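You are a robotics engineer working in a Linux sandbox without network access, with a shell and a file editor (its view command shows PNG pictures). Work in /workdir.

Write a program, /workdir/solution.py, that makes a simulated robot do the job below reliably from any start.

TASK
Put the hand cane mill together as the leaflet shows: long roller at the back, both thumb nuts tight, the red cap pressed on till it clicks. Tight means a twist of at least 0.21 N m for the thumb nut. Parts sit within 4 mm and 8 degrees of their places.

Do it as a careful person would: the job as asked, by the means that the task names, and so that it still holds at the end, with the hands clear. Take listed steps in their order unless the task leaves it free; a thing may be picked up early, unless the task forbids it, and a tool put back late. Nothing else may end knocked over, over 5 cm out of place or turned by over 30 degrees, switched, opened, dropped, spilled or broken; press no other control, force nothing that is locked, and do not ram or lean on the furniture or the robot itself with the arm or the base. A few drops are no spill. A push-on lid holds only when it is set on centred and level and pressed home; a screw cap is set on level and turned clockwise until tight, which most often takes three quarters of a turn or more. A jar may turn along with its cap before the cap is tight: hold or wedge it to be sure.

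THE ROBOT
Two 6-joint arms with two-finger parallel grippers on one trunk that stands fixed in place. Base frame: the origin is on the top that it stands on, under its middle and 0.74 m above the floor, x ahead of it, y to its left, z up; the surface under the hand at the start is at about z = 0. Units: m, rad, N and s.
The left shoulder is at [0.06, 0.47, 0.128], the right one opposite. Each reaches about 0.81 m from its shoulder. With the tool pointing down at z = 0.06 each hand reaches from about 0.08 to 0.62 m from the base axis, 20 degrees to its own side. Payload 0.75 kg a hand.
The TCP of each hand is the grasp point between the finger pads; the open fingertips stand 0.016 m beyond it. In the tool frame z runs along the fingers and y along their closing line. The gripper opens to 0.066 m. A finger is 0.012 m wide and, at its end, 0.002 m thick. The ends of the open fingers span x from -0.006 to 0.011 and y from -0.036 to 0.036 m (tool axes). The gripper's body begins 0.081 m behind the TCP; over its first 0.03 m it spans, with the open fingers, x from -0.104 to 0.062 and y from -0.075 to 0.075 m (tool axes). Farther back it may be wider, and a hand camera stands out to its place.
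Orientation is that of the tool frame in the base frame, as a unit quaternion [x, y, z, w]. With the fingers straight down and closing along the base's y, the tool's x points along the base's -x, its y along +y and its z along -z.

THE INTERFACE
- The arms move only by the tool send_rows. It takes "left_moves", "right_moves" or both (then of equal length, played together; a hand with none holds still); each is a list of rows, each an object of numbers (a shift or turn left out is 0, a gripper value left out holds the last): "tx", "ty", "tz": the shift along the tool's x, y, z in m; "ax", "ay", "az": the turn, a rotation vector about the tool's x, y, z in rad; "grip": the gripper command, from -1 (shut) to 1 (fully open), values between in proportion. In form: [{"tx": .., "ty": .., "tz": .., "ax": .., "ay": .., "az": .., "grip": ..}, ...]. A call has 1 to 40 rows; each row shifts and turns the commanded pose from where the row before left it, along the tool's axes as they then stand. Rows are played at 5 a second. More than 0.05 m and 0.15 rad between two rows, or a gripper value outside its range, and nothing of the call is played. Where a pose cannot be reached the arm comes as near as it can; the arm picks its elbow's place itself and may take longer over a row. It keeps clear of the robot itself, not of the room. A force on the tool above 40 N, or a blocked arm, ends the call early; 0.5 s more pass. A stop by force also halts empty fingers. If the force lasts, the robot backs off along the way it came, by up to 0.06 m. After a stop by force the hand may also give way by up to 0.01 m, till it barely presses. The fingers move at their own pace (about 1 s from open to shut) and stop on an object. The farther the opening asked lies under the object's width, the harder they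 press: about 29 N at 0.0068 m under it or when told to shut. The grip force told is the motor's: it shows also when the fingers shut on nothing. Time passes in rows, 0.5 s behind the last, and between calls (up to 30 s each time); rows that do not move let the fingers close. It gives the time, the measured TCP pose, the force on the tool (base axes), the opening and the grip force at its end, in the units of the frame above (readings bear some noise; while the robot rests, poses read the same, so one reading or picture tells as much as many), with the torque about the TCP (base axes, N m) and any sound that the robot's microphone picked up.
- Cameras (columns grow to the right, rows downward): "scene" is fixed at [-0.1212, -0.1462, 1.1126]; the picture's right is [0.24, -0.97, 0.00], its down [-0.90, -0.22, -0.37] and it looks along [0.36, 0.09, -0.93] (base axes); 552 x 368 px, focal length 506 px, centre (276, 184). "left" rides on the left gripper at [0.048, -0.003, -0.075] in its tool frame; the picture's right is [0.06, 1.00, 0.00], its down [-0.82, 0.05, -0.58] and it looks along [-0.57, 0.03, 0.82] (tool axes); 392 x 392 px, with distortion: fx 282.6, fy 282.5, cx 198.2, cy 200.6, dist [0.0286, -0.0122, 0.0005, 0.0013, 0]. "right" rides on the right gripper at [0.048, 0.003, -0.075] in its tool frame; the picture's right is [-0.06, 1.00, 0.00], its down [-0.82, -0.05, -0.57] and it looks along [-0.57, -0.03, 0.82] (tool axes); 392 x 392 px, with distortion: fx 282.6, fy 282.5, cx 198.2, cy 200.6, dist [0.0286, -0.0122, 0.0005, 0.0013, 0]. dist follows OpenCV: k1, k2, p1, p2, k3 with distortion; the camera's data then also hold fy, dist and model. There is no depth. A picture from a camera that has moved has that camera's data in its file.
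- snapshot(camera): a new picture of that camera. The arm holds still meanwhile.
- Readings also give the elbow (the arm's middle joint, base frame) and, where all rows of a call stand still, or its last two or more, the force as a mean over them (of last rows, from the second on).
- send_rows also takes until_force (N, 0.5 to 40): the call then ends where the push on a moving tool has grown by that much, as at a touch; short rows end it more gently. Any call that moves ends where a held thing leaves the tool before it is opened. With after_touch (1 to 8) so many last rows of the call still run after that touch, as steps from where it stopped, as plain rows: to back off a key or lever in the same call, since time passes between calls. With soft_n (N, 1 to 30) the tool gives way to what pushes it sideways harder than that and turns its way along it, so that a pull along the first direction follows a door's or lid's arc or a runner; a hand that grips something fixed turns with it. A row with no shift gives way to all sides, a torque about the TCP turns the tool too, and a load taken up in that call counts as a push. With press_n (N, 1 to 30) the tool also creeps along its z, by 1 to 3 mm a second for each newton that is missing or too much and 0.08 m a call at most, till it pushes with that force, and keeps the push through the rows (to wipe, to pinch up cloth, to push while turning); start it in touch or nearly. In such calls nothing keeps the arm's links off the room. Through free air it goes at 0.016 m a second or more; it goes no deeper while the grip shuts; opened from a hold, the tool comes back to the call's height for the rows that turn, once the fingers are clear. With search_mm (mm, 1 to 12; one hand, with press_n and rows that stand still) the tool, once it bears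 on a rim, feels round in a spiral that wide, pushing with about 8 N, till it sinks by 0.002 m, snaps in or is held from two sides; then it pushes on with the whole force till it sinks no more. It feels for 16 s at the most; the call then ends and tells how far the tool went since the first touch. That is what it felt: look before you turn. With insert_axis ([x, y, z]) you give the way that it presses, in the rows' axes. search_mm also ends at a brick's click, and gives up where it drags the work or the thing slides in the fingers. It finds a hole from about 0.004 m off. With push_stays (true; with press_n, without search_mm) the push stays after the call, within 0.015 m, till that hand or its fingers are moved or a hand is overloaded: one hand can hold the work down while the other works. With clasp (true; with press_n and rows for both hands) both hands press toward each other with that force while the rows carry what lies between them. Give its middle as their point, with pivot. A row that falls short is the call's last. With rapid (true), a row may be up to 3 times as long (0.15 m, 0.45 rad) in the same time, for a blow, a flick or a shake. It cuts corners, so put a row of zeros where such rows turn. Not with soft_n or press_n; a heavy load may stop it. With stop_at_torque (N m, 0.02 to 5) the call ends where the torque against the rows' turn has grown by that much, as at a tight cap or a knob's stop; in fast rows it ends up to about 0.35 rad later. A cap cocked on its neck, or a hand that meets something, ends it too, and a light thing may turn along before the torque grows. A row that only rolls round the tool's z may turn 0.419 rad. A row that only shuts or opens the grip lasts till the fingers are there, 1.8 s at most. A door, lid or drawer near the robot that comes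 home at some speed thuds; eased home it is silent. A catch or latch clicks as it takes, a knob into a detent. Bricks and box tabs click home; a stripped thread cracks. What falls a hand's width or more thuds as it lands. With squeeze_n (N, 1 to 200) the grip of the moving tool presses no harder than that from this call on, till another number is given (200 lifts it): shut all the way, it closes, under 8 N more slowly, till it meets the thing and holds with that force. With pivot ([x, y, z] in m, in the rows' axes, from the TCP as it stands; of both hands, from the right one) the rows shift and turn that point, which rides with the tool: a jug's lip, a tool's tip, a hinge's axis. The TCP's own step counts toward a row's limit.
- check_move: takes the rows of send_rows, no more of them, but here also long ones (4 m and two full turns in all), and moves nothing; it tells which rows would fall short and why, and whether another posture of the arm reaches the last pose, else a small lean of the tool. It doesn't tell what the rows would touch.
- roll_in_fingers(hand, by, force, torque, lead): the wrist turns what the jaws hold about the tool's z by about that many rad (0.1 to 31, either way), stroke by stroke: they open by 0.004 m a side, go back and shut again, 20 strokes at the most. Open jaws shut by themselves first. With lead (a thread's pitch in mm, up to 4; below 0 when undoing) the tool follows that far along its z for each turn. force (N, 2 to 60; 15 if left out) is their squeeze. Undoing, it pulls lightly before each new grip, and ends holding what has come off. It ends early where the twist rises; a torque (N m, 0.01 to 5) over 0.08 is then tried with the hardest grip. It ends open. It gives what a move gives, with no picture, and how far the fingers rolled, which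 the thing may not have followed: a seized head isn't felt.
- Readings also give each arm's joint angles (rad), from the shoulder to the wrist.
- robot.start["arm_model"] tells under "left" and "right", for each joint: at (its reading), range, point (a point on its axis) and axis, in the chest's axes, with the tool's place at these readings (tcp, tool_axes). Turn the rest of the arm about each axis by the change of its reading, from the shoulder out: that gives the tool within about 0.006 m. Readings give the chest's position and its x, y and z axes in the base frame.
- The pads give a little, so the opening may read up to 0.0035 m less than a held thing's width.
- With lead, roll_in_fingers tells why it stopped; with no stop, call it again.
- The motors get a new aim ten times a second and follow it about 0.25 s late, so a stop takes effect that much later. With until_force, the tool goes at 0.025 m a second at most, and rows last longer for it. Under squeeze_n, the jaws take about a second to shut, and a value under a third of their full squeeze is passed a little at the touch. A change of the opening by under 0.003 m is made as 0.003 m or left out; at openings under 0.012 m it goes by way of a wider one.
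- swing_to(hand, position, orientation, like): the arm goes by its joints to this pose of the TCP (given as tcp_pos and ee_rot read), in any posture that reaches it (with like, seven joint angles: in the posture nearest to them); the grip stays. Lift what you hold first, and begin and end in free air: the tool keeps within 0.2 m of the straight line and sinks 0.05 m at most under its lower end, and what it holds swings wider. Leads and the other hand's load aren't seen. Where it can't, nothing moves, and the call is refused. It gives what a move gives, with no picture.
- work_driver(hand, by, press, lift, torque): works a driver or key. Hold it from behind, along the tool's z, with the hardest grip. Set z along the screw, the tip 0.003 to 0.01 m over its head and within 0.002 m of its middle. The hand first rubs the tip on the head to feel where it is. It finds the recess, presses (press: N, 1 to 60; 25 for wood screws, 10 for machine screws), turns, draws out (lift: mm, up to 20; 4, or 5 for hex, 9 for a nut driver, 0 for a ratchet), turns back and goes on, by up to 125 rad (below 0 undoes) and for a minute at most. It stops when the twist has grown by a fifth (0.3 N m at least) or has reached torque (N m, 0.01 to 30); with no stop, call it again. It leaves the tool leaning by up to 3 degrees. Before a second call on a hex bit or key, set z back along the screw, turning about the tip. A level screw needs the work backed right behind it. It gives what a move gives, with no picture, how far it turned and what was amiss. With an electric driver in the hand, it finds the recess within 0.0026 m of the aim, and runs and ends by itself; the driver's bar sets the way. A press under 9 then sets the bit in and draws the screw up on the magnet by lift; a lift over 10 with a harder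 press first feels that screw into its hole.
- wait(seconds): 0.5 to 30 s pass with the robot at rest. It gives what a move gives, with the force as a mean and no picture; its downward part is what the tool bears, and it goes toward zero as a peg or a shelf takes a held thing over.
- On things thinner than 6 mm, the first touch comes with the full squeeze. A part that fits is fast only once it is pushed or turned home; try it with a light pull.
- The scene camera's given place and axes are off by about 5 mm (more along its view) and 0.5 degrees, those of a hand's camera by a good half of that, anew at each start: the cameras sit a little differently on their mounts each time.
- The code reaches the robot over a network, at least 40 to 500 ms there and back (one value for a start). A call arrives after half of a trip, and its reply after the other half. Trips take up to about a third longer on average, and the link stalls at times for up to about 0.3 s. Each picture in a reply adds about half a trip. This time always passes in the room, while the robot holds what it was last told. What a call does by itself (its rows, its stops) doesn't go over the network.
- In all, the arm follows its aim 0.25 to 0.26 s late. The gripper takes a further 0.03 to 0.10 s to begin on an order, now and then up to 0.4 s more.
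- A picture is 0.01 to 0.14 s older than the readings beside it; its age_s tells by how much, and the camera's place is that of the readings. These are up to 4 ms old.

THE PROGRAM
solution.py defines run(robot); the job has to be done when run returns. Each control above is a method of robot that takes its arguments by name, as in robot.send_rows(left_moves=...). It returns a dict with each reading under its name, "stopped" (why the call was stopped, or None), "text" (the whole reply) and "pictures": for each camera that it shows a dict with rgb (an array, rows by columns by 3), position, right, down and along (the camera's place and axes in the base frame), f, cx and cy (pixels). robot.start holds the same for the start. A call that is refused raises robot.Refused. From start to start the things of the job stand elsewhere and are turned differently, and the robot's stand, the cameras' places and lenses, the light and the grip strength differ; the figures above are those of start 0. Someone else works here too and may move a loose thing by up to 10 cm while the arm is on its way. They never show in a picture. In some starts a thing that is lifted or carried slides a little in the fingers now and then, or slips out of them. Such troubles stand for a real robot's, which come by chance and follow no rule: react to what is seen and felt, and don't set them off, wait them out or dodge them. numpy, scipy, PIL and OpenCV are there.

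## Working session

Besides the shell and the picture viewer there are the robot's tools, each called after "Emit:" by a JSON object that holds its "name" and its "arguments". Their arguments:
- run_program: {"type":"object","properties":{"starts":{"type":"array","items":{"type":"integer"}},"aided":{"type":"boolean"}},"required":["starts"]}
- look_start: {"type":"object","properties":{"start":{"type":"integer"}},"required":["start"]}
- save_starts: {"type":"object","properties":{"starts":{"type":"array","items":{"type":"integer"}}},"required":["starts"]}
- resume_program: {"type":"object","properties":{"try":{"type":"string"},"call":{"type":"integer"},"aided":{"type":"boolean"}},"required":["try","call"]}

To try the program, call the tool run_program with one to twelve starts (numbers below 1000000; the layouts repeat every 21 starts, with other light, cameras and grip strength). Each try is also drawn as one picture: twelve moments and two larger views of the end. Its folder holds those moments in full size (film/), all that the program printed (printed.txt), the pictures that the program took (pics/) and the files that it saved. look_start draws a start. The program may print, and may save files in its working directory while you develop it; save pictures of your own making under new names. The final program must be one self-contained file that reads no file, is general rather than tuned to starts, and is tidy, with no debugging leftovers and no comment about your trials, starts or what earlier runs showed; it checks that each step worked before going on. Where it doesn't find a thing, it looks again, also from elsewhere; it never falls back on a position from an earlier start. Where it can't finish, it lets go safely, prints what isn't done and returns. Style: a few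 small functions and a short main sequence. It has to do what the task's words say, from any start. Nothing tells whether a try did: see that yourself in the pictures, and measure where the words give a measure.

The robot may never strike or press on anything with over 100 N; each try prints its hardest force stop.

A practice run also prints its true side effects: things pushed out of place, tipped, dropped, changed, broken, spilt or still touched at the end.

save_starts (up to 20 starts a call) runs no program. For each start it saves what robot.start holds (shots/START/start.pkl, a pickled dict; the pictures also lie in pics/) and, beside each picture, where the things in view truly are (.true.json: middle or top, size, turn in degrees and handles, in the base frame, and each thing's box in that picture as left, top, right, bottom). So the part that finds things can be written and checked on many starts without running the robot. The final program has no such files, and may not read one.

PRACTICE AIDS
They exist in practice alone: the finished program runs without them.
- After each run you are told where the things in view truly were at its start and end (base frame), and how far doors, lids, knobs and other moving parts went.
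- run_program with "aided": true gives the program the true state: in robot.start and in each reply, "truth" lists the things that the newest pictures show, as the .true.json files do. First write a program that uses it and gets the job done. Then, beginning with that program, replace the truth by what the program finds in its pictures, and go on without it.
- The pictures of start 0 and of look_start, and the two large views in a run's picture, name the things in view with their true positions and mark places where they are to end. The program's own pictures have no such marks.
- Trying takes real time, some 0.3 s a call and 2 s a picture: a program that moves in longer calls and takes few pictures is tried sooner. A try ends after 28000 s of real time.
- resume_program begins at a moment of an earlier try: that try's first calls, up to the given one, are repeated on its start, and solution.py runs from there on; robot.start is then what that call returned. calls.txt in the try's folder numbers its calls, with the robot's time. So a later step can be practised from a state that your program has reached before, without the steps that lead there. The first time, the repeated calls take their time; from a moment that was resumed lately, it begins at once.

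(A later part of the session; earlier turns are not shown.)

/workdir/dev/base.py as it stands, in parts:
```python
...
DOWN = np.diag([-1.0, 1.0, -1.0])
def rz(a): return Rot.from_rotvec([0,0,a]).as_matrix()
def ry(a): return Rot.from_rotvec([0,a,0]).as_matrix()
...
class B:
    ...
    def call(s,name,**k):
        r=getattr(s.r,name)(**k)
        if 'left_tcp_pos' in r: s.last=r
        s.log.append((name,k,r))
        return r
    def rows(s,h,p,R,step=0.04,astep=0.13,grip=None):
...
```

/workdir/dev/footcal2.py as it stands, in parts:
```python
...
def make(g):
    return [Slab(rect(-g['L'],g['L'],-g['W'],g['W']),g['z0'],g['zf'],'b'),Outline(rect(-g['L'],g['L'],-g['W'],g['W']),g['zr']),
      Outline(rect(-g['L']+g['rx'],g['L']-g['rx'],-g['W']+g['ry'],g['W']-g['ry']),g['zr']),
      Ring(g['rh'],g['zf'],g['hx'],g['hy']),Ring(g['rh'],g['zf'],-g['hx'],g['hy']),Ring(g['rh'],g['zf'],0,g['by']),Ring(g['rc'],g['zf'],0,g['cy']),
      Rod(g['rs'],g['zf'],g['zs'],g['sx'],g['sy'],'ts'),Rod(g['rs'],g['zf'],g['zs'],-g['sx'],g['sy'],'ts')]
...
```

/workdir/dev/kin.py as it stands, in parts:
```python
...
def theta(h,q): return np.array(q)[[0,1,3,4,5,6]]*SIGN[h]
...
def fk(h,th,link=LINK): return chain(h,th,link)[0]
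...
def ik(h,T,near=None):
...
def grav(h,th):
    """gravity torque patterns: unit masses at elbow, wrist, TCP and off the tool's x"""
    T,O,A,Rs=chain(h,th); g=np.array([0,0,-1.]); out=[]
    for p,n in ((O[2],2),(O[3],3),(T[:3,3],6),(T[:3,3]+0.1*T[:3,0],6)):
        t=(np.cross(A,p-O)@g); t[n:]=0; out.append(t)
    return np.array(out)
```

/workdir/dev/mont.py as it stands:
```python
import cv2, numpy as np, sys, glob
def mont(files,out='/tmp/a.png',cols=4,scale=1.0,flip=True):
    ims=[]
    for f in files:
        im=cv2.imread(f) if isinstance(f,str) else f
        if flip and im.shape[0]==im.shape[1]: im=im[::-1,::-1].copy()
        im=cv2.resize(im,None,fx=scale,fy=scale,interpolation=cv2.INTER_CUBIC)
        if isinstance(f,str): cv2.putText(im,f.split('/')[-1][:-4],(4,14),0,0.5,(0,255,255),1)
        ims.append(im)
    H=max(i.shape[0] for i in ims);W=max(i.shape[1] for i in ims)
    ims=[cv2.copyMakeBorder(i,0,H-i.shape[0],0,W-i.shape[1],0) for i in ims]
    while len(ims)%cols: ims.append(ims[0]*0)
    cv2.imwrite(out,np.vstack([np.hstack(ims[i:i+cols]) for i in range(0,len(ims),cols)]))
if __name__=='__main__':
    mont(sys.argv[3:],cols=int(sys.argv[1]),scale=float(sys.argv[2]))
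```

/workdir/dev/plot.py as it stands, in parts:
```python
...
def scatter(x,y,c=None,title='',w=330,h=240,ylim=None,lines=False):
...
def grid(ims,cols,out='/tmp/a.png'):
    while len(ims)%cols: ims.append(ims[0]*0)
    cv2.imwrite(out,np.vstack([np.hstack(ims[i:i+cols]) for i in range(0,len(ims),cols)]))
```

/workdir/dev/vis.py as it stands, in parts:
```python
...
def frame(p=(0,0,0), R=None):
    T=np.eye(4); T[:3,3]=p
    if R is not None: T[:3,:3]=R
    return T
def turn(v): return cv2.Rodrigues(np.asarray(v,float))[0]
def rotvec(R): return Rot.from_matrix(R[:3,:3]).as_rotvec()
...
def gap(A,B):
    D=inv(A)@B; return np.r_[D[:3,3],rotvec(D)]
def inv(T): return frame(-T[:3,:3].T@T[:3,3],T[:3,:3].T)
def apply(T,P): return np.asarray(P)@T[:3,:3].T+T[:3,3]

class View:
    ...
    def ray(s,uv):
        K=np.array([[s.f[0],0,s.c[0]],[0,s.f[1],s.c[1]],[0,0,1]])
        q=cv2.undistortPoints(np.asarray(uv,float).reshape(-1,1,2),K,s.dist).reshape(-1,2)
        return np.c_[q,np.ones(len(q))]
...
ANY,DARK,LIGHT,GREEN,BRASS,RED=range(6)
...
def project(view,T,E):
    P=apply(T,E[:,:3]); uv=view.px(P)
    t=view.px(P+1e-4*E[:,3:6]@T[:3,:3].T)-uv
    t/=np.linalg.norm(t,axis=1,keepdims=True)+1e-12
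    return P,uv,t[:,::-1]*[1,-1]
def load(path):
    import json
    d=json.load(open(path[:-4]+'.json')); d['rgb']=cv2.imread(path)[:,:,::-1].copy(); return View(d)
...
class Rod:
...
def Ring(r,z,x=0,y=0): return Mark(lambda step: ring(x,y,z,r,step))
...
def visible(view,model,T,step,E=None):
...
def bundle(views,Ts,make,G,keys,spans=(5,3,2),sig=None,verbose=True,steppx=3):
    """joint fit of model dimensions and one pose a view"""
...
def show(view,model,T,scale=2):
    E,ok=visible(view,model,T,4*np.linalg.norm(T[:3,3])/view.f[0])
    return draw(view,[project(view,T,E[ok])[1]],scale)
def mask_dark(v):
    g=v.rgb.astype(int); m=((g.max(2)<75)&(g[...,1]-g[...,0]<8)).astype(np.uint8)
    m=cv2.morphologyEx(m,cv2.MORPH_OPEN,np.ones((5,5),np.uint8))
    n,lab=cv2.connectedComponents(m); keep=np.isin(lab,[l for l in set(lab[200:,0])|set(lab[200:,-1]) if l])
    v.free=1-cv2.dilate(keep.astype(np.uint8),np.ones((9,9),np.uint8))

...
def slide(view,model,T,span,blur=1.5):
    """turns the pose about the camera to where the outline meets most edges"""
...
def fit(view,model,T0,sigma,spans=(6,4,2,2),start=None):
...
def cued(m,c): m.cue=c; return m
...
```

View /tmp/a.png

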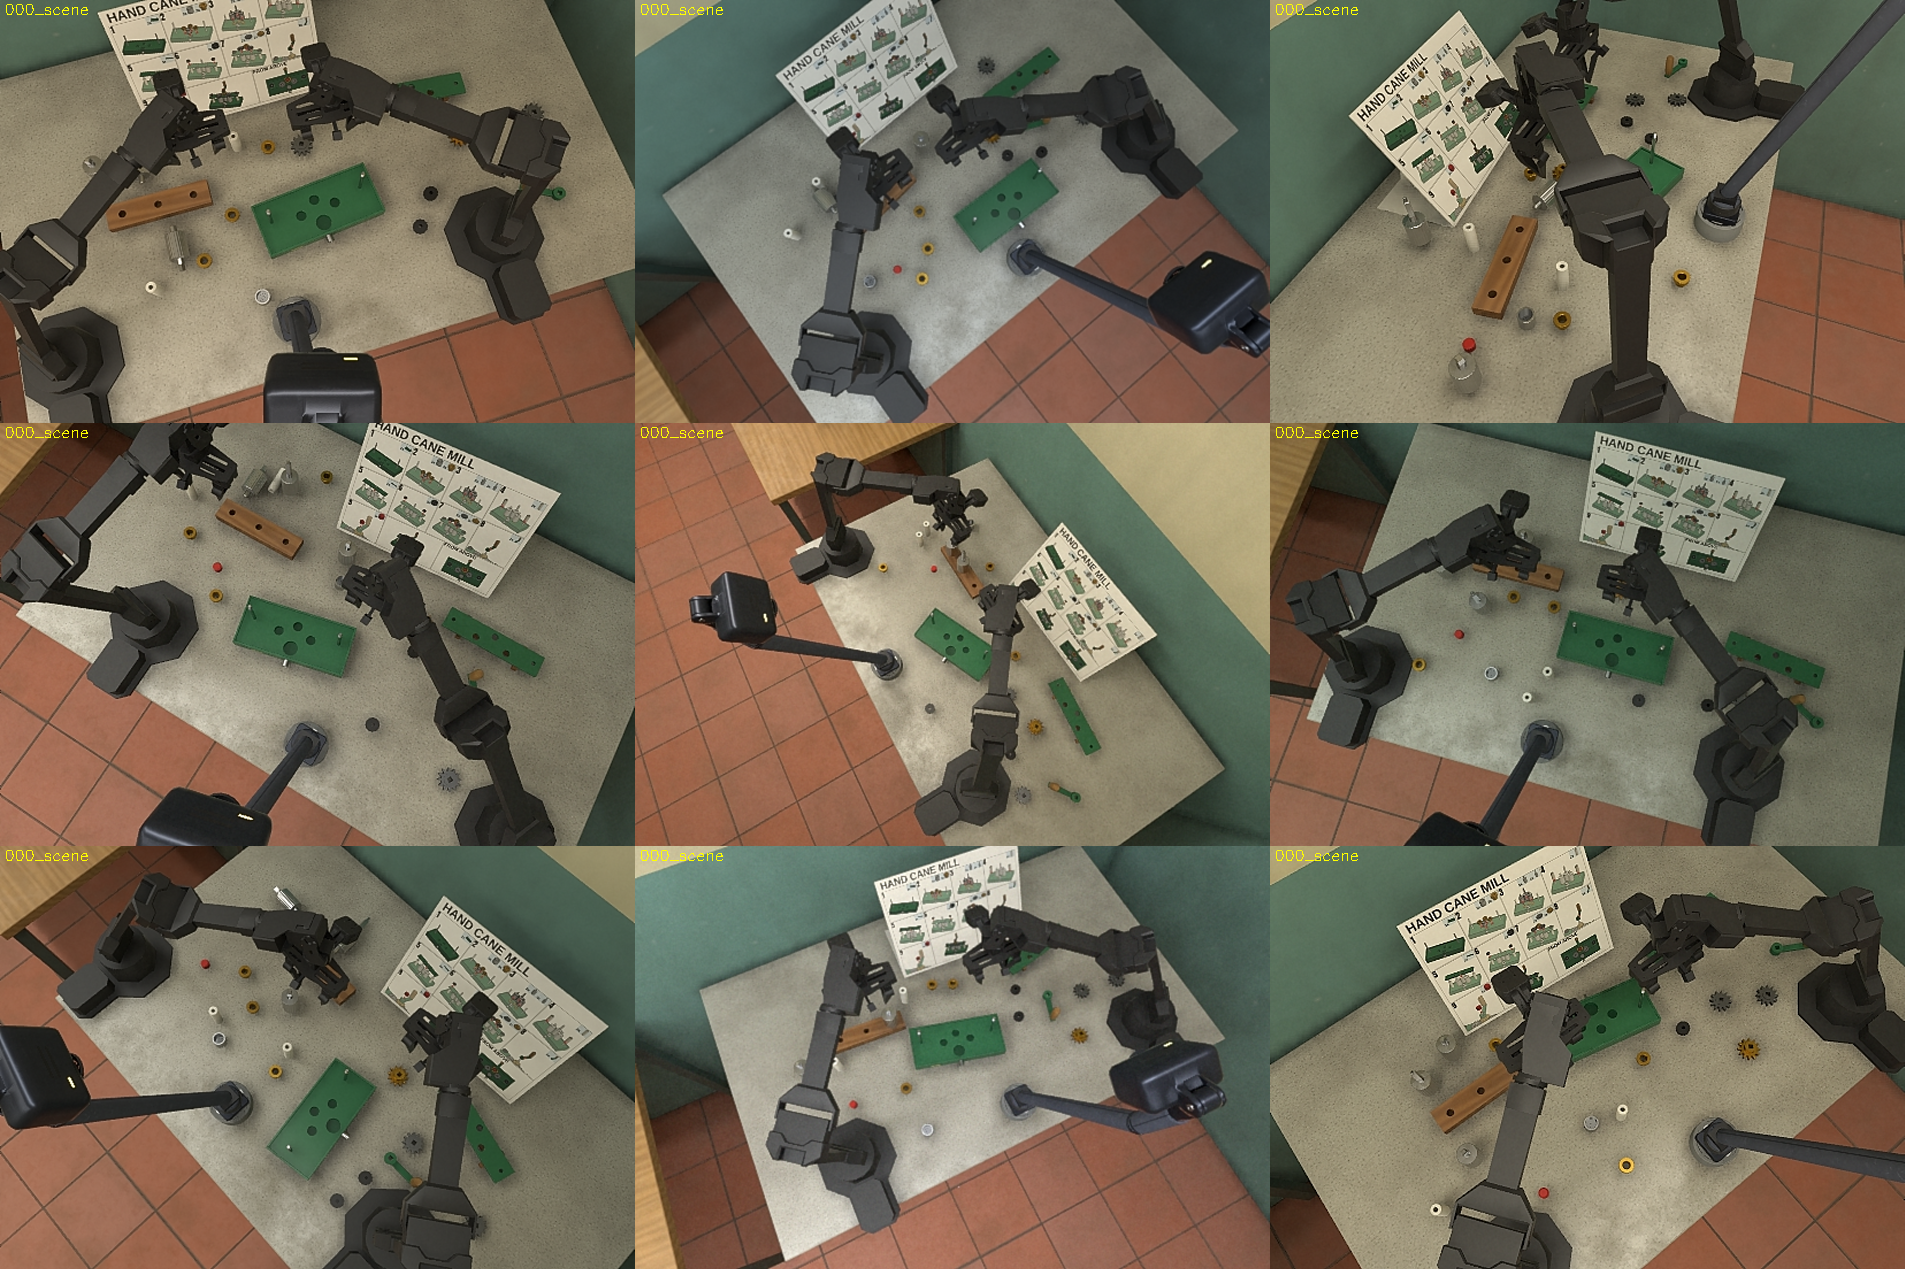

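```bash
cd /workdir/dev && cat > meas.py <<'EOF'
from vis import *
from mont import mont
P='/workdir/runs/005_start0/pics/'
def meas(files,make,G,keys,pos,yaw=0,R=None,spans=(6,4,3,2,2),crop=220,uv0=None):
    views=[load(P+f+'.png') for f in files]; Ts=[]
    for i,v in enumerate(views):
        mask_dark(v)
        T=inv(v.T)@frame(pos,turn([0,0,np.radians(yaw)]) if R is None else R)
        if uv0:
            c=np.mean([m.middle() for m in make(G) if hasattr(m,'middle')][:1],0); p=apply(T,c); r=v.ray([uv0[i]])[0]; T[:3,3]+=r/np.linalg.norm(r)*np.linalg.norm(p)-p
        T=slide(v,make(G),T,20 if uv0 else 50)
        T,q,n=fit(v,make(G),T,[.01,.01,.01,.03,.03,.1],(8,6,4)); Ts.append(T)
    G,Ts=bundle(views,Ts,make,G,keys,spans,verbose=False,sig=[.02,.02,.02,.01,.01,.1])
    print(files,{k:round(float(G[k]*1000),2) for k in G})
    out=[]
    for v,T in zip(views,Ts):
        im=show(v,make(G),T,3); E,ok=visible(v,make(G),T,.002); c=(project(v,T,E)[1].mean(0)*3).astype(int)
        im=np.pad(im,((crop,crop),(crop,crop),(0,0))); out.append(im[c[1]:c[1]+2*crop,c[0]:c[0]+2*crop])
        print('   ',(v.T@T)[:3,3].round(4),np.degrees(rotvec(v.T@T)).round(1))
    return out
def up(x,y): return (391-x/1.2,391-y/1.2)
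if __name__=='__main__':
    o=[]
    bush=lambda g:[cued(Rod(g['r'],g['zf'],g['h']-.0008,show='tbso'),BRASS),cued(Rod(g['rb'],0.001,g['zf'],show='bso'),BRASS),cued(Ring(g['ri'],g['h']-.001),DARK)]
    o+=meas(['077_left','080_left'],bush,dict(r=.016,h=.0225,zf=.0135,rb=.0105,ri=.008),['zf','rb','ri','h'],(.204,.373,0))
    cap=lambda g:[cued(Rod(g['r'],0,g['h'],show='tbso'),RED),cued(Rod(g['rt'],g['h'],g['ht'],show='to'),RED)]
    o+=meas(['082_left','084_left'],cap,dict(r=.010,h=.014,rt=.0075,ht=.017),['h','rt','ht'],(.25,.28,0),uv0=[up(235,205),up(215,225)])
    def lobes(r,r2,n=10): 
        a=np.arange(4*n)*2*np.pi/(4*n); rr=np.where(np.arange(4*n)%4<2,r,r2); return np.c_[rr*np.cos(a),rr*np.sin(a)]
    nut=lambda g:[cued(Rod(g['r'],0,g['h'],show='tbso'),DARK),cued(Ring(g['ri'],g['h']),DARK)]
    o+=meas(['030_right','032_right'],nut,dict(r=.0156,h=.016,ri=.004),['h','ri'],(.166,-.34,0),uv0=[up(287,305),up(257,250)])
    sp=lambda g:[cued(Rod(g['r'],0,g['h'],show='tbso'),LIGHT),cued(Ring(g['ri'],g['h']),DARK)]
    o+=meas(['113_left','116_left'],sp,dict(r=.011,h=.069,ri=.005),['h','ri'],(.191,.113,0),uv0=[up(248,240),up(315,240)])
    mont(o,cols=4)
EOF
python3 meas.py
```

```text
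['077_left', '080_left'] {'r': 16.0, 'h': 23.45, 'zf': 14.77, 'rb': 11.12, 'ri': 7.86}
    [0.205  0.3702 0.0004] [-2.2 -2.8 -0.5]
    [0.2033 0.3721 0.0046] [-1.9 -4.3 -0.9]
['082_left', '084_left'] {'r': 10.0, 'h': 12.71, 'rt': 7.44, 'ht': 15.18}
    [0.2579 0.2799 0.0131] [-2.4 -2.   0.1]
    [0.2521 0.2877 0.0128] [-2.1 -3.8 -0. ]
['030_right', '032_right'] {'r': 15.6, 'h': 10.78, 'ri': 4.17}
    [ 0.1769 -0.3532  0.0012] [-0. -0.  0.]
    [ 0.1672 -0.3548  0.0101] [ -4.9   1.3 -16.6]
['113_left', '116_left'] {'r': 11.0, 'h': 64.9, 'ri': 4.51}
    [0.1881 0.1041 0.004 ] [-2.2 -0.7  0.2]
    [0.1686 0.1024 0.0148] [-3.5 -2.2  0.3]
```

View /tmp/a.png

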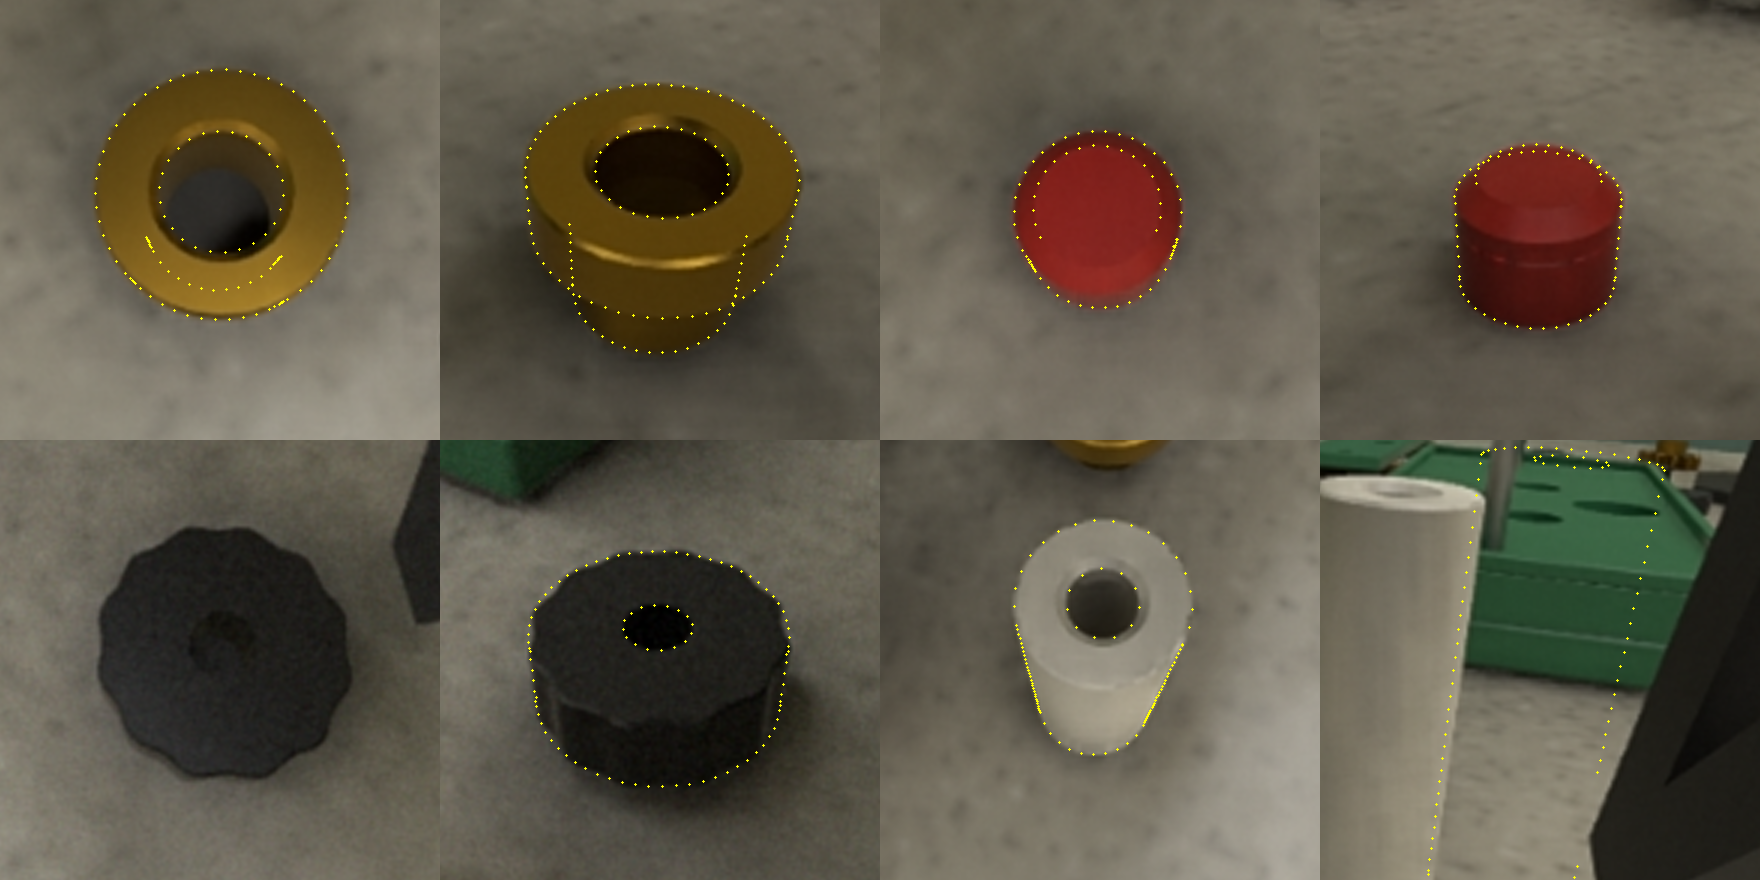

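```bash
cd /workdir && cat solution.py; cat dev/plot.py; python3 - <<'EOF'
import pickle
L=pickle.load(open('runs/006_start2/log.pkl','rb'))
n,k,r=[l for l in L if l[0]=='send_rows'][3]
print({a:b for a,b in r.items() if a not in('truth',)})
EOF
```

```text
import sys; sys.path.insert(0,'/workdir/dev')
from base import *
from kin import frame,turn,gap,inv,ik,fk,theta,rotvec
def run(robot):
    b=B(robot); rng=np.random.default_rng(2); cmd={}; data=[]
    def swing(h,T):
        b.call('swing_to',hand=h,position=list(map(float,T[:3,3])),orientation=list(map(float,Rot.from_matrix(T[:3,:3]).as_quat()))); cmd[h]=T
    def go(h,T,**k):
        A=cmd[h]; ta,tb=ik(h,A),ik(h,T); n=int(max(1,np.ceil(np.linalg.norm(gap(A,T)[:3])/0.03),np.ceil(abs(ta-tb).max()/0.07)))
        rows=[]
        for i in range(1,n+1):
            N=fk(h,ta+(tb-ta)*i/n); rows.append(dict(zip(('tx','ty','tz','ax','ay','az'),map(float,gap(A,N))),**k)); A=N
        for i in range(0,n,40): r=b.call('send_rows',**{h+'_moves':rows[i:i+40]})
        cmd[h]=T
        if r['stopped'] or 'out of reach' in r['text']: print(r['text']); swing(h,T)
        return r
    for h,s in(('left',1),('right',-1)): swing(h,frame([0.3,0.47*s,0.3],DOWN))
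    for h,s in(('left',1),('right',-1)):
        for g in (1,0.5,0,-0.4,-0.8,-1,1):
            b.call('send_rows',**{h+'_moves':[{'grip':g}]}); b.snap(h)
        n=0
        while n<22:
            az=rng.uniform(-0.7,0.5)*s; r=rng.uniform(0.2,0.7); 
            T=frame(SH[h]*[1,1,0]+[r*np.cos(az),r*np.sin(az),rng.uniform(0.22,0.35)],rz(az+rng.uniform(-.5,.5))@ry(-rng.choice([0,0,rng.uniform(-.4,1.3)]))@DOWN@rz(rng.uniform(-1.5,1.5)))
            th=ik(h,T)
            if th is None or th[2]<0.4 or th[4]>2.1 or th[4]<0.3 or abs(th[5])>2.5 or th[1]<-1.2 or abs(th[3])>1.2 or (T[0,3]>0.52 and abs(T[1,3])<0.4): continue
            n+=1
            for k in range(4):
                if k: th=th+rng.choice([-1,1],6)*0.035
                rr=go(h,fk(h,th)); rr2=b.call('wait',seconds=0.5) if k==0 else rr
                data.append((h,th,rr,rr2))
        go(h,frame([0.3,0.47*s,0.3],DOWN))
    pickle.dump(data,open('data.pkl','wb'))
    if robot.start['pictures']['scene']['f']>500:
        swing('right',frame([0.3,-0.05,0.22],rz(1.0)@DOWN))
        for yaw in (1.0,2.57,-0.57):
            swing('right',frame([0.3,-0.07,0.20],rz(yaw)@DOWN))
            p,R=look_pose('left',[0.3,-0.07,0.27],0.3,-1.15,1.57)
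            swing('left',frame(p,R)); b.snap('left')
    b.save()
import numpy as np, cv2
def scatter(x,y,c=None,title='',w=330,h=240,ylim=None,lines=False):
    x=np.asarray(x,float);y=np.asarray(y,float); im=np.full((h,w,3),255,np.uint8)
    x0,x1=x.min(),x.max()+1e-9; y0,y1=ylim or (y.min(),y.max()+1e-9)
    X=(35+(x-x0)/(x1-x0)*(w-45)).astype(int); Y=(h-20-(y-y0)/(y1-y0)*(h-40)).astype(int)
    if x0<0<x1: u=int(35-x0/(x1-x0)*(w-45)); cv2.line(im,(u,20),(u,h-20),(200,200,200))
    if y0<0<y1: v=int(h-20+y0/(y1-y0)*(h-40)); cv2.line(im,(35,v),(w-10,v),(200,200,200))
    cols=[(255,0,0),(0,0,255),(0,150,0),(0,0,0),(200,0,200),(0,160,220)]
    for i in range(len(x)):
        cv2.circle(im,(X[i],Y[i]),2,cols[int(c[i])%6] if c is not None else cols[0],-1)
        if lines and i: cv2.line(im,(X[i-1],Y[i-1]),(X[i],Y[i]),(150,150,150))
    for t,p in ((title,(60,12)),(f'{y1:.3g}',(0,22)),(f'{y0:.3g}',(0,h-20)),(f'{x0:.3g}',(30,h-5)),(f'{x1:.3g}',(w-45,h-5))): cv2.putText(im,t,p,0,0.4,(0,0,0))
    cv2.rectangle(im,(0,0),(w-1,h-1),(120,120,120)); return im
def grid(ims,cols,out='/tmp/a.png'):
    while len(ims)%cols: ims.append(ims[0]*0)
    cv2.imwrite(out,np.vstack([np.hstack(ims[i:i+cols]) for i in range(0,len(ims),cols)]))
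{'stopped': None, 'text': "time_s: 10.1\nleft_tcp_pos: [0.3011, 0.1052, 0.1963]\nleft_ee_rot: [0.838, 0.538, 0.069, -0.054]\nleft_contact_force: [4.1, -7.7, 1.7]\nleft_torque: [0.12, 0.05, 0.0]\nleft_grip_width: 0.0661\nleft_grip_force: 0.1\nleft_joint angles: [1.047, 0.353, 0.0, 1.206, -0.134, 1.7, -0.963]\nleft_elbow: [0.1402, 0.3321, 0.3889]\nright_tcp_pos: [0.2999, -0.4523, 0.2961]\nright_ee_rot: [0.002, 1.0, 0.008, -0.002]\nright_contact_force: [2.5, 0.1, -0.6]\nright_torque: [-0.04, -0.12, -0.02]\nright_grip_width: 0.0661\nright_grip_force: 0.0\nright_joint angles: [0.059, -0.365, 0.0, 1.714, 0.017, 1.796, 0.066]\nright_elbow: [0.009, -0.4731, 0.4301]\nleft joints allow a turn about the tool's z of: [2.094, -4.014]\nchest position: [0.0001, -0.0002, 0.128]\nchest axes: [[1.0, 0.0, 0.0], [0.0, 1.0, 0.0], [0.0, 0.0, 1.0]]", 'time_s': 10.1, 'left_tcp_pos': [0.3011, 0.1052, 0.1963], 'left_ee_rot': [0.838, 0.538, 0.069, -0.054], 'left_contact_force': [4.1, -7.7, 1.7], 'left_torque': [0.12, 0.05, 0.0], 'left_grip_width': 0.0661, 'left_grip_force': 0.1, 'left_joint angles': [1.047, 0.353, 0.0, 1.206, -0.134, 1.7, -0.963], 'left_elbow': [0.1402, 0.3321, 0.3889], 'right_tcp_pos': [0.2999, -0.4523, 0.2961], 'right_ee_rot': [0.002, 1.0, 0.008, -0.002], 'right_contact_force': [2.5, 0.1, -0.6], 'right_torque': [-0.04, -0.12, -0.02], 'right_grip_width': 0.0661, 'right_grip_force': 0.0, 'right_joint angles': [0.059, -0.365, 0.0, 1.714, 0.017, 1.796, 0.066], 'right_elbow': [0.009, -0.4731, 0.4301], "left joints allow a turn about the tool's z of": [2.094, -4.014], 'chest position': [0.0001, -0.0002, 0.128], 'chest axes': [[1.0, 0.0, 0.0], [0.0, 1.0, 0.0], [0.0, 0.0, 1.0]], 'pictures': {}}
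```

```bash
cd /workdir/dev && cat > an10.py <<'EOF'
from kin import *
import pickle
from plot import *
np.set_printoptions(precision=2,suppress=True,linewidth=200)
L=pickle.load(open('../runs/006_start2/log.pkl','rb'))
n,k,r=[l for l in L if l[0]=='snapshot'][3]
print({a:b for a,b in list(r['pictures'].values())[0].items() if a!='rgb'})
ims=[]
for s in (0,8,13):
    D=pickle.load(open(f'../runs/007_start{s}/data.pkl','rb'))
    for h in('left','right'):
        d=[x for x in D if x[0]==h]; C=np.array([x[1] for x in d])
        Q=np.array([ik(h,frame(x[3][h+'_tcp_pos'],Rot.from_quat(x[3][h+'_ee_rot']).as_matrix()),x[1]) for x in d])
        J=np.array([theta(h,x[3][h+'_joint angles']) for x in d])
        S=np.sign(np.diff(C,axis=0,prepend=C[:1])); ok=np.arange(len(d))%4>0
        G=np.array([grav(h,q) for q in Q]); g=-(0.9*G[:,0]+1.0*G[:,1]+0.5*G[:,2])
        O=(C-Q)*1000; out=f'{s} {h[0]} '
        for j in range(6):
            A=np.c_[np.ones(len(d)),S[:,j]] if j in(0,3,5) else np.c_[np.ones(len(d)),S[:,j],g[:,j],S[:,j]*abs(g[:,j])]
            x=np.linalg.lstsq(A[ok],O[ok,j],rcond=None)[0]; out+=f'{x} {np.std((A@x-O[:,j])[ok]):.1f} | '
            if h=='left': ims.append(scatter(g[ok,j] if j in(1,2,4) else np.arange(ok.sum()),O[ok,j],S[ok,j]>0,f'{s} j{j+1}'))
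        print(out,((J-Q)*1000).std(0))
grid(ims,6)
EOF
python3 an10.py
```

```text
{'position': array([0.38, 0.1 , 0.28]), 'right': array([ 0.59, -0.81,  0.01]), 'down': array([-0.73, -0.53,  0.43]), 'along': array([-0.34, -0.26, -0.9 ]), 'f': 282.6, 'cx': 198.2, 'cy': 200.6, 'fy': 282.5, 'dist': array([ 0.03, -0.01,  0.  ,  0.  ,  0.  ]), 'model': 'radial', 'age_s': 0.098}
0 l [-1.69  2.06] 3.6 | [-0.54  6.35 21.59  6.53] 3.7 | [ 2.77 -1.48 20.84 19.98] 6.7 | [0.3  4.04] 4.4 | [-1.77  4.74 51.59  7.31] 4.6 | [-0.84  2.79] 4.8 |  [1.15 1.01 1.38 2.12 1.35 2.03]
0 r [-1.08  2.37] 2.7 | [-0.25  2.26 20.63 14.73] 4.1 | [ 2.55 -6.2  24.26 29.55] 6.6 | [0.19 4.15] 2.8 | [ 0.69  4.54 36.95 -2.41] 4.5 | [-2.38  3.03] 3.1 |  [1.06 1.01 1.54 1.35 1.14 1.19]
8 l [-2.04  1.91] 4.3 | [ 1.32  3.92 24.96 11.24] 3.9 | [ 10.62  15.16  38.43 -19.39] 5.3 | [0.37 3.87] 2.9 | [ -2.07   5.64  52.78 -10.55] 4.5 | [-1.65  2.82] 5.0 |  [0.79 1.15 1.44 1.49 1.41 1.44]
8 r [-1.69  2.39] 3.3 | [ 1.43  4.31 24.5  10.6 ] 4.0 | [ 40.79 -10.07 114.06  40.43] 7.0 | [0.33 4.26] 2.7 | [  1.49   3.9  -76.38  99.26] 4.8 | [-3.02  3.43] 3.9 |  [0.87 1.06 1.63 1.19 1.38 1.21]
13 l [-2.54  2.47] 2.9 | [ 1.98  4.09 26.88 12.02] 2.6 | [  7.58  14.56  32.4  -13.7 ] 4.5 | [0.96 4.29] 4.9 | [ -0.78   5.07  36.68 -46.34] 3.4 | [-3.05  3.47] 4.7 |  [1.09 0.94 1.16 1.68 1.18 1.59]
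13 r [-1.29  0.94] 3.1 | [-1.04  1.32 19.   16.95] 2.4 | [ 17.43 -12.86  60.14  47.94] 4.5 | [0.28 4.24] 3.4 | [ 1.2   4.28  3.9  -3.52] 4.4 | [-2.69  3.02] 3.7 |  [0.92 1.03 1.61 1.16 1.45 1.11]
```

View /tmp/a.png

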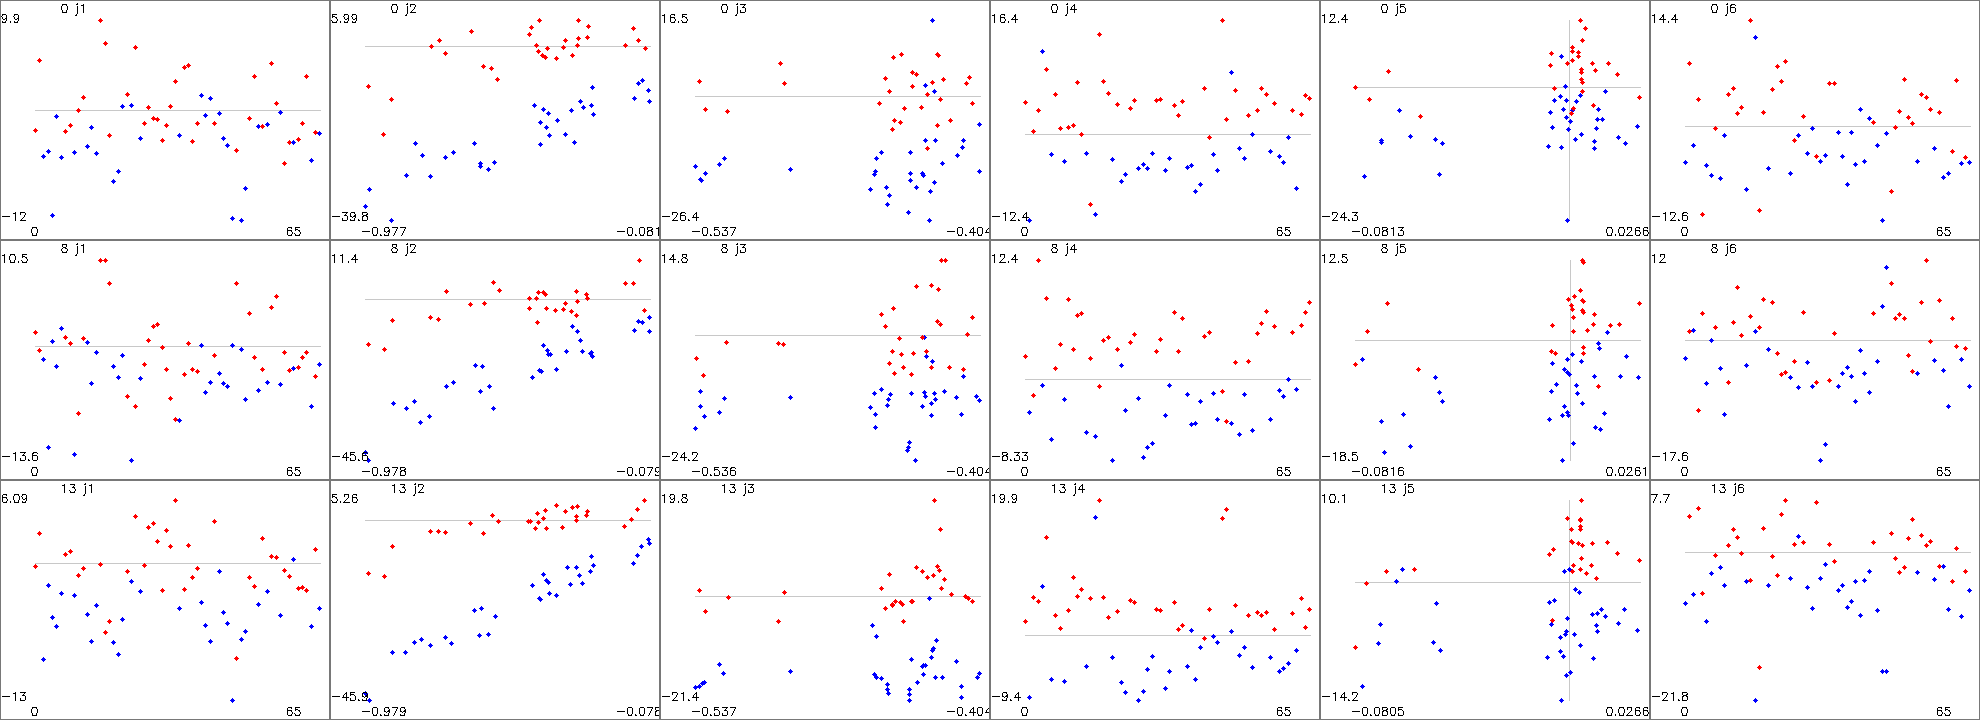

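```bash
cd /workdir && cat > solution.py <<'EOF'
import sys; sys.path.insert(0,'/workdir/dev')
from base import *
from kin import frame,turn,gap,inv,ik,fk,theta,rotvec
def run(robot):
    b=B(robot); cmd={}; data=[]
    def swing(h,T):
        b.call('swing_to',hand=h,position=list(map(float,T[:3,3])),orientation=list(map(float,Rot.from_matrix(T[:3,:3]).as_quat()))); cmd[h]=T
    def go(h,th,n=1,tag=''):
        A=cmd[h]; ta=ik(h,A); rows=[]
        for i in range(1,n+1):
            N=fk(h,ta+(th-ta)*i/n); rows.append(dict(zip(('tx','ty','tz','ax','ay','az'),map(float,gap(A,N))))); A=N
        r=b.call('send_rows',**{h+'_moves':rows}); cmd[h]=A
        data.append((tag,th,{k:v for k,v in r.items() if k.startswith(h)}))
    swing('right',frame([0.3,-0.47,0.3],DOWN))
    h='left'
    for k,T in enumerate((frame([0.25,0.05,0.2],rz(-1.15)@DOWN),frame([0.25,-0.13,0.2],rz(-1.25)@ry(-.6)@DOWN))):
        swing(h,T); th=ik(h,T)
        for step,ns in ((0.001,(20,40,20)),(0.004,(10,20,10))):
            for s,n in zip((1,-1,1),ns):
                for i in range(n):
                    th=th+s*step*np.array([1,1,-1,1,1,1]); go(h,th,tag=f'{k} {step}')
        for i in range(8):
            go(h,th+(-1)**i*0.1*np.array([1,-.3,-.3,1,1,1]),4,'x'); go(h,th,4,f'{k} back')
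            for j in range(2): go(h,th,1,f'{k} back')
    pickle.dump(data,open('data.pkl','wb'))
EOF
```

```text
(no output)
```

Emit:
{"name": "run_program", "arguments": {"starts": [2]}}

```text
start 2: the program ran to its end; ended at 305 s after 307 calls; force stops 0; side effects: none; picture: runs/008_start2/film.png
truly, at the start (base frame, m): mill foot middle [0.266, 0.056, 0.061], turned -94.0 degrees; bush middle [0.398, -0.049, 0.011], turned -22.0 degrees; long roller middle [0.47, 0.342, 0.07], turned 164.0 degrees; drive gear middle [0.277, -0.279, 0.012], turned 80.0 degrees; bush middle [0.287, 0.333, 0.011], turned -63.0 degrees; short roller middle [0.554, 0.37, 0.052], turned 95.0 degrees; gear middle [0.033, -0.114, 0.008], turned 13.0 degrees; bush middle [0.173, 0.396, 0.011], turned -124.0 degrees; short roller middle [0.219, 0.252, 0.052], turned -6.0 degrees; gear middle [0.257, -0.467, 0.008], turned -113.0 degrees; spacer middle [0.139, 0.164, 0.034], turned 12.0 degrees; spacer middle [0.236, 0.304, 0.034], turned 5.0 degrees; strainer cup middle [0.427, 0.075, 0.015], turned 86.0 degrees; bearing plate middle [0.391, -0.329, 0.018], turned -94.0 degrees; crank middle [0.249, -0.343, 0.032], turned 176.0 degrees; thumb nut middle [0.349, -0.157, 0.008], turned -8.0 degrees
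truly, at the end (base frame, m): mill foot middle [0.266, 0.056, 0.061], turned -94.0 degrees; bush middle [0.398, -0.049, 0.011], turned -22.0 degrees; long roller middle [0.47, 0.342, 0.07], turned 164.0 degrees; drive gear middle [0.277, -0.279, 0.012], turned 80.0 degrees; bush middle [0.287, 0.333, 0.011], turned -63.0 degrees; short roller middle [0.554, 0.37, 0.052], turned 95.0 degrees; gear middle [0.033, -0.114, 0.008], turned 13.0 degrees; gear middle [0.257, -0.467, 0.008], turned -113.0 degrees; spacer middle [0.139, 0.164, 0.034], turned 12.0 degrees; spacer middle [0.236, 0.304, 0.034], turned 5.0 degrees; strainer cup middle [0.427, 0.075, 0.015], turned 86.0 degrees; bearing plate middle [0.391, -0.329, 0.018], turned -94.0 degrees; crank middle [0.249, -0.343, 0.032], turned 176.0 degrees; thumb nut middle [0.104, -0.29, 0.008], turned -84.0 degrees; crank cap middle [0.27, 0.499, 0.009], turned 142.0 degrees; plate rest middle [0.391, -0.329, 0.007], turned -94.0 degrees
```

```bash
cd /workdir/dev && cat > an11.py <<'EOF'
from kin import *
import pickle
from plot import *
np.set_printoptions(precision=1,suppress=True,linewidth=200)
D=pickle.load(open('../runs/008_start2/data.pkl','rb')); h='left'; ims=[]
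for tag in ('0 0.001','0 0.004','1 0.001','1 0.004','0 back','1 back'):
    d=[x for x in D if x[0]==tag]; C=np.array([x[1] for x in d])
    Q=np.array([ik(h,frame(x[2][h+'_tcp_pos'],Rot.from_quat(x[2][h+'_ee_rot']).as_matrix()),x[1]) for x in d])
    for j in range(6):
        if 'back' in tag: ims.append(scatter(np.arange(len(d)),(C-Q)[:,j]*1000,np.arange(len(d))//3%2,tag+f' j{j+1}',w=300,h=200,lines=True))
        else: ims.append(scatter((C-C[0])[:,j]*1000,(Q-C[0])[:,j]*1000,np.arange(len(d))*4//len(d),tag+f' j{j+1}',w=300,h=200,lines=True))
grid(ims,6)
EOF
python3 an11.py
```

```text
(no output)
```

View /tmp/a.png

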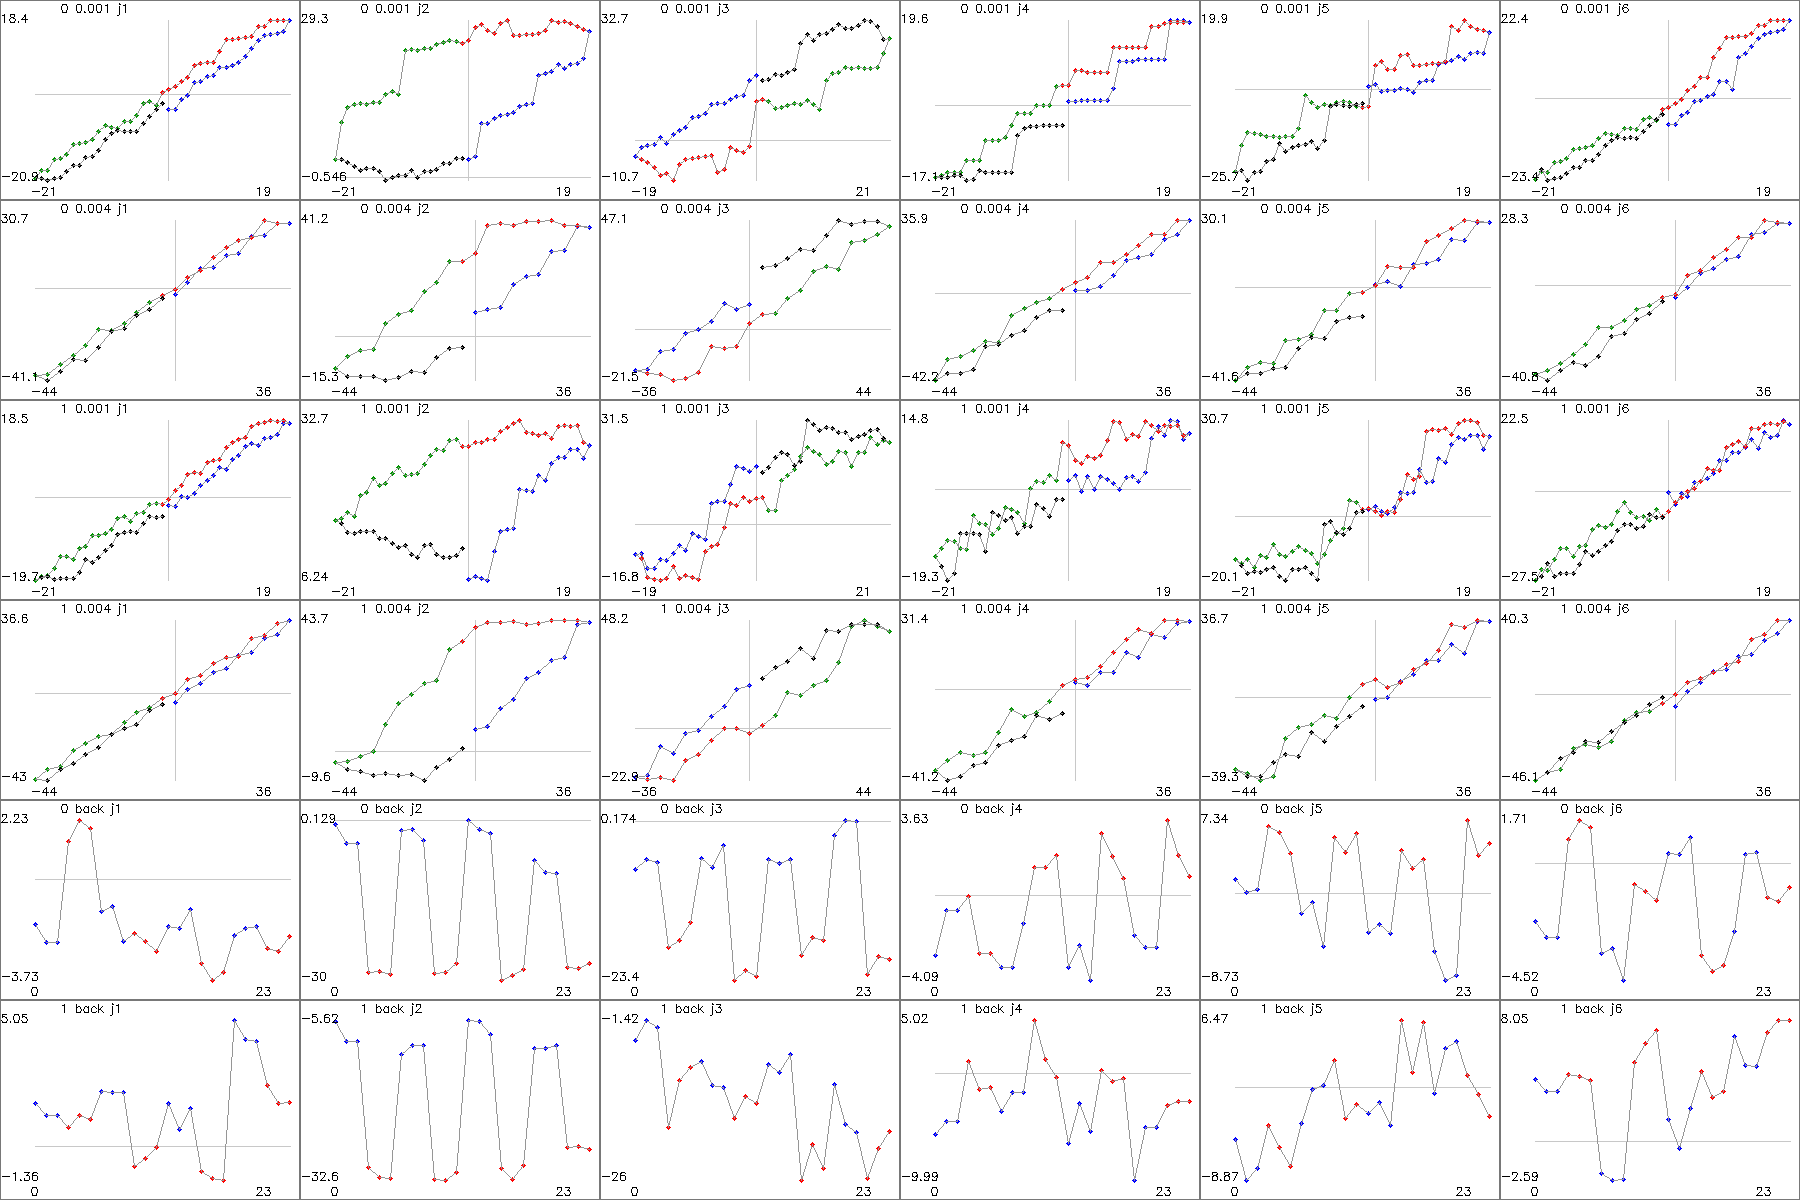

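```bash
cd /workdir/dev && cat > an11.py <<'EOF'
from kin import *
import pickle
from plot import *
np.set_printoptions(precision=1,suppress=True,linewidth=200)
D=pickle.load(open('../runs/008_start2/data.pkl','rb')); h='left'; ims=[]
for tag in ('0 0.001','1 0.001'):
    d=[x for x in D if x[0]==tag]; C=np.array([x[1] for x in d])
    Q=np.array([theta(h,x[2][h+'_joint angles']) for x in d])
    for j in range(6): ims.append(scatter((C-C[0])[:,j]*1000,(Q-C[0])[:,j]*1000,np.arange(len(d))*4//len(d),tag+f' j{j+1}',w=300,h=200,lines=True))
    R=[frame(x[2][h+'_tcp_pos'],Rot.from_quat(x[2][h+'_ee_rot']).as_matrix()) for x in d]
    E=np.array([gap(fk(h,q),T) for q,T in zip(Q,R)])*1000
    for j in range(6): ims.append(scatter(np.arange(len(d)),E[:,j],None,tag+f' fk-read {j+1}',w=300,h=200,lines=True))
    E=np.array([gap(fk(h,q),T) for q,T in zip(C,R)])*1000
    for j in range(6): ims.append(scatter(np.arange(len(d)),E[:,j],None,tag+f' cmd-read {j+1}',w=300,h=200,lines=True))
grid(ims,6)
d=[x for x in D if x[0]=='0 back']
for x in d[:9]: print(x[2]['left_joint angles'],x[2]['left_tcp_pos'],x[2]['left_ee_rot'],x[2]['left_contact_force'],x[2]['left_elbow'])
EOF
python3 an11.py
```

```text
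[1.145, 0.361, 0.0, 1.178, -0.003, 1.611, -0.007] [0.2508, 0.0515, 0.1975] [0.544, 0.839, 0.003, -0.002] [0.7, -0.6, 1.9] [0.127, 0.3229, 0.3881]
[1.145, 0.363, 0.0, 1.178, -0.002, 1.611, -0.007] [0.2508, 0.0512, 0.1963] [0.544, 0.839, 0.003, -0.004] [0.1, 0.7, 0.8] [0.127, 0.3219, 0.387]
[1.145, 0.363, 0.0, 1.18, -0.002, 1.611, -0.007] [0.2508, 0.0512, 0.1962] [0.544, 0.839, 0.003, -0.004] [-0.5, 0.2, 0.1] [0.127, 0.3219, 0.387]
[1.148, 0.389, 0.0, 1.189, 0.0, 1.606, -0.003] [0.2492, 0.0502, 0.1813] [0.544, 0.839, 0.011, -0.017] [-0.4, 0.9, -2.6] [0.1292, 0.316, 0.3829]
[1.148, 0.389, 0.0, 1.189, -0.002, 1.606, -0.003] [0.2494, 0.0502, 0.1817] [0.544, 0.839, 0.012, -0.016] [1.0, -1.1, -2.6] [0.1292, 0.316, 0.3829]
[1.148, 0.387, 0.0, 1.189, -0.002, 1.606, -0.003] [0.2496, 0.0501, 0.1822] [0.544, 0.839, 0.012, -0.016] [0.7, -2.1, -2.3] [0.1292, 0.316, 0.3829]
[1.145, 0.361, 0.0, 1.176, -0.003, 1.614, -0.009] [0.2506, 0.0517, 0.1975] [0.545, 0.839, 0.004, -0.003] [0.8, -0.9, 2.3] [0.1269, 0.3229, 0.387]
[1.145, 0.363, 0.0, 1.176, -0.003, 1.614, -0.009] [0.2505, 0.0517, 0.1972] [0.545, 0.839, 0.004, -0.003] [0.4, -0.7, 2.8] [0.1268, 0.322, 0.3869]
[1.145, 0.363, 0.0, 1.176, -0.003, 1.614, -0.009] [0.2506, 0.0519, 0.1972] [0.545, 0.839, 0.004, -0.005] [0.8, -0.9, 1.6] [0.1268, 0.322, 0.3869]
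```

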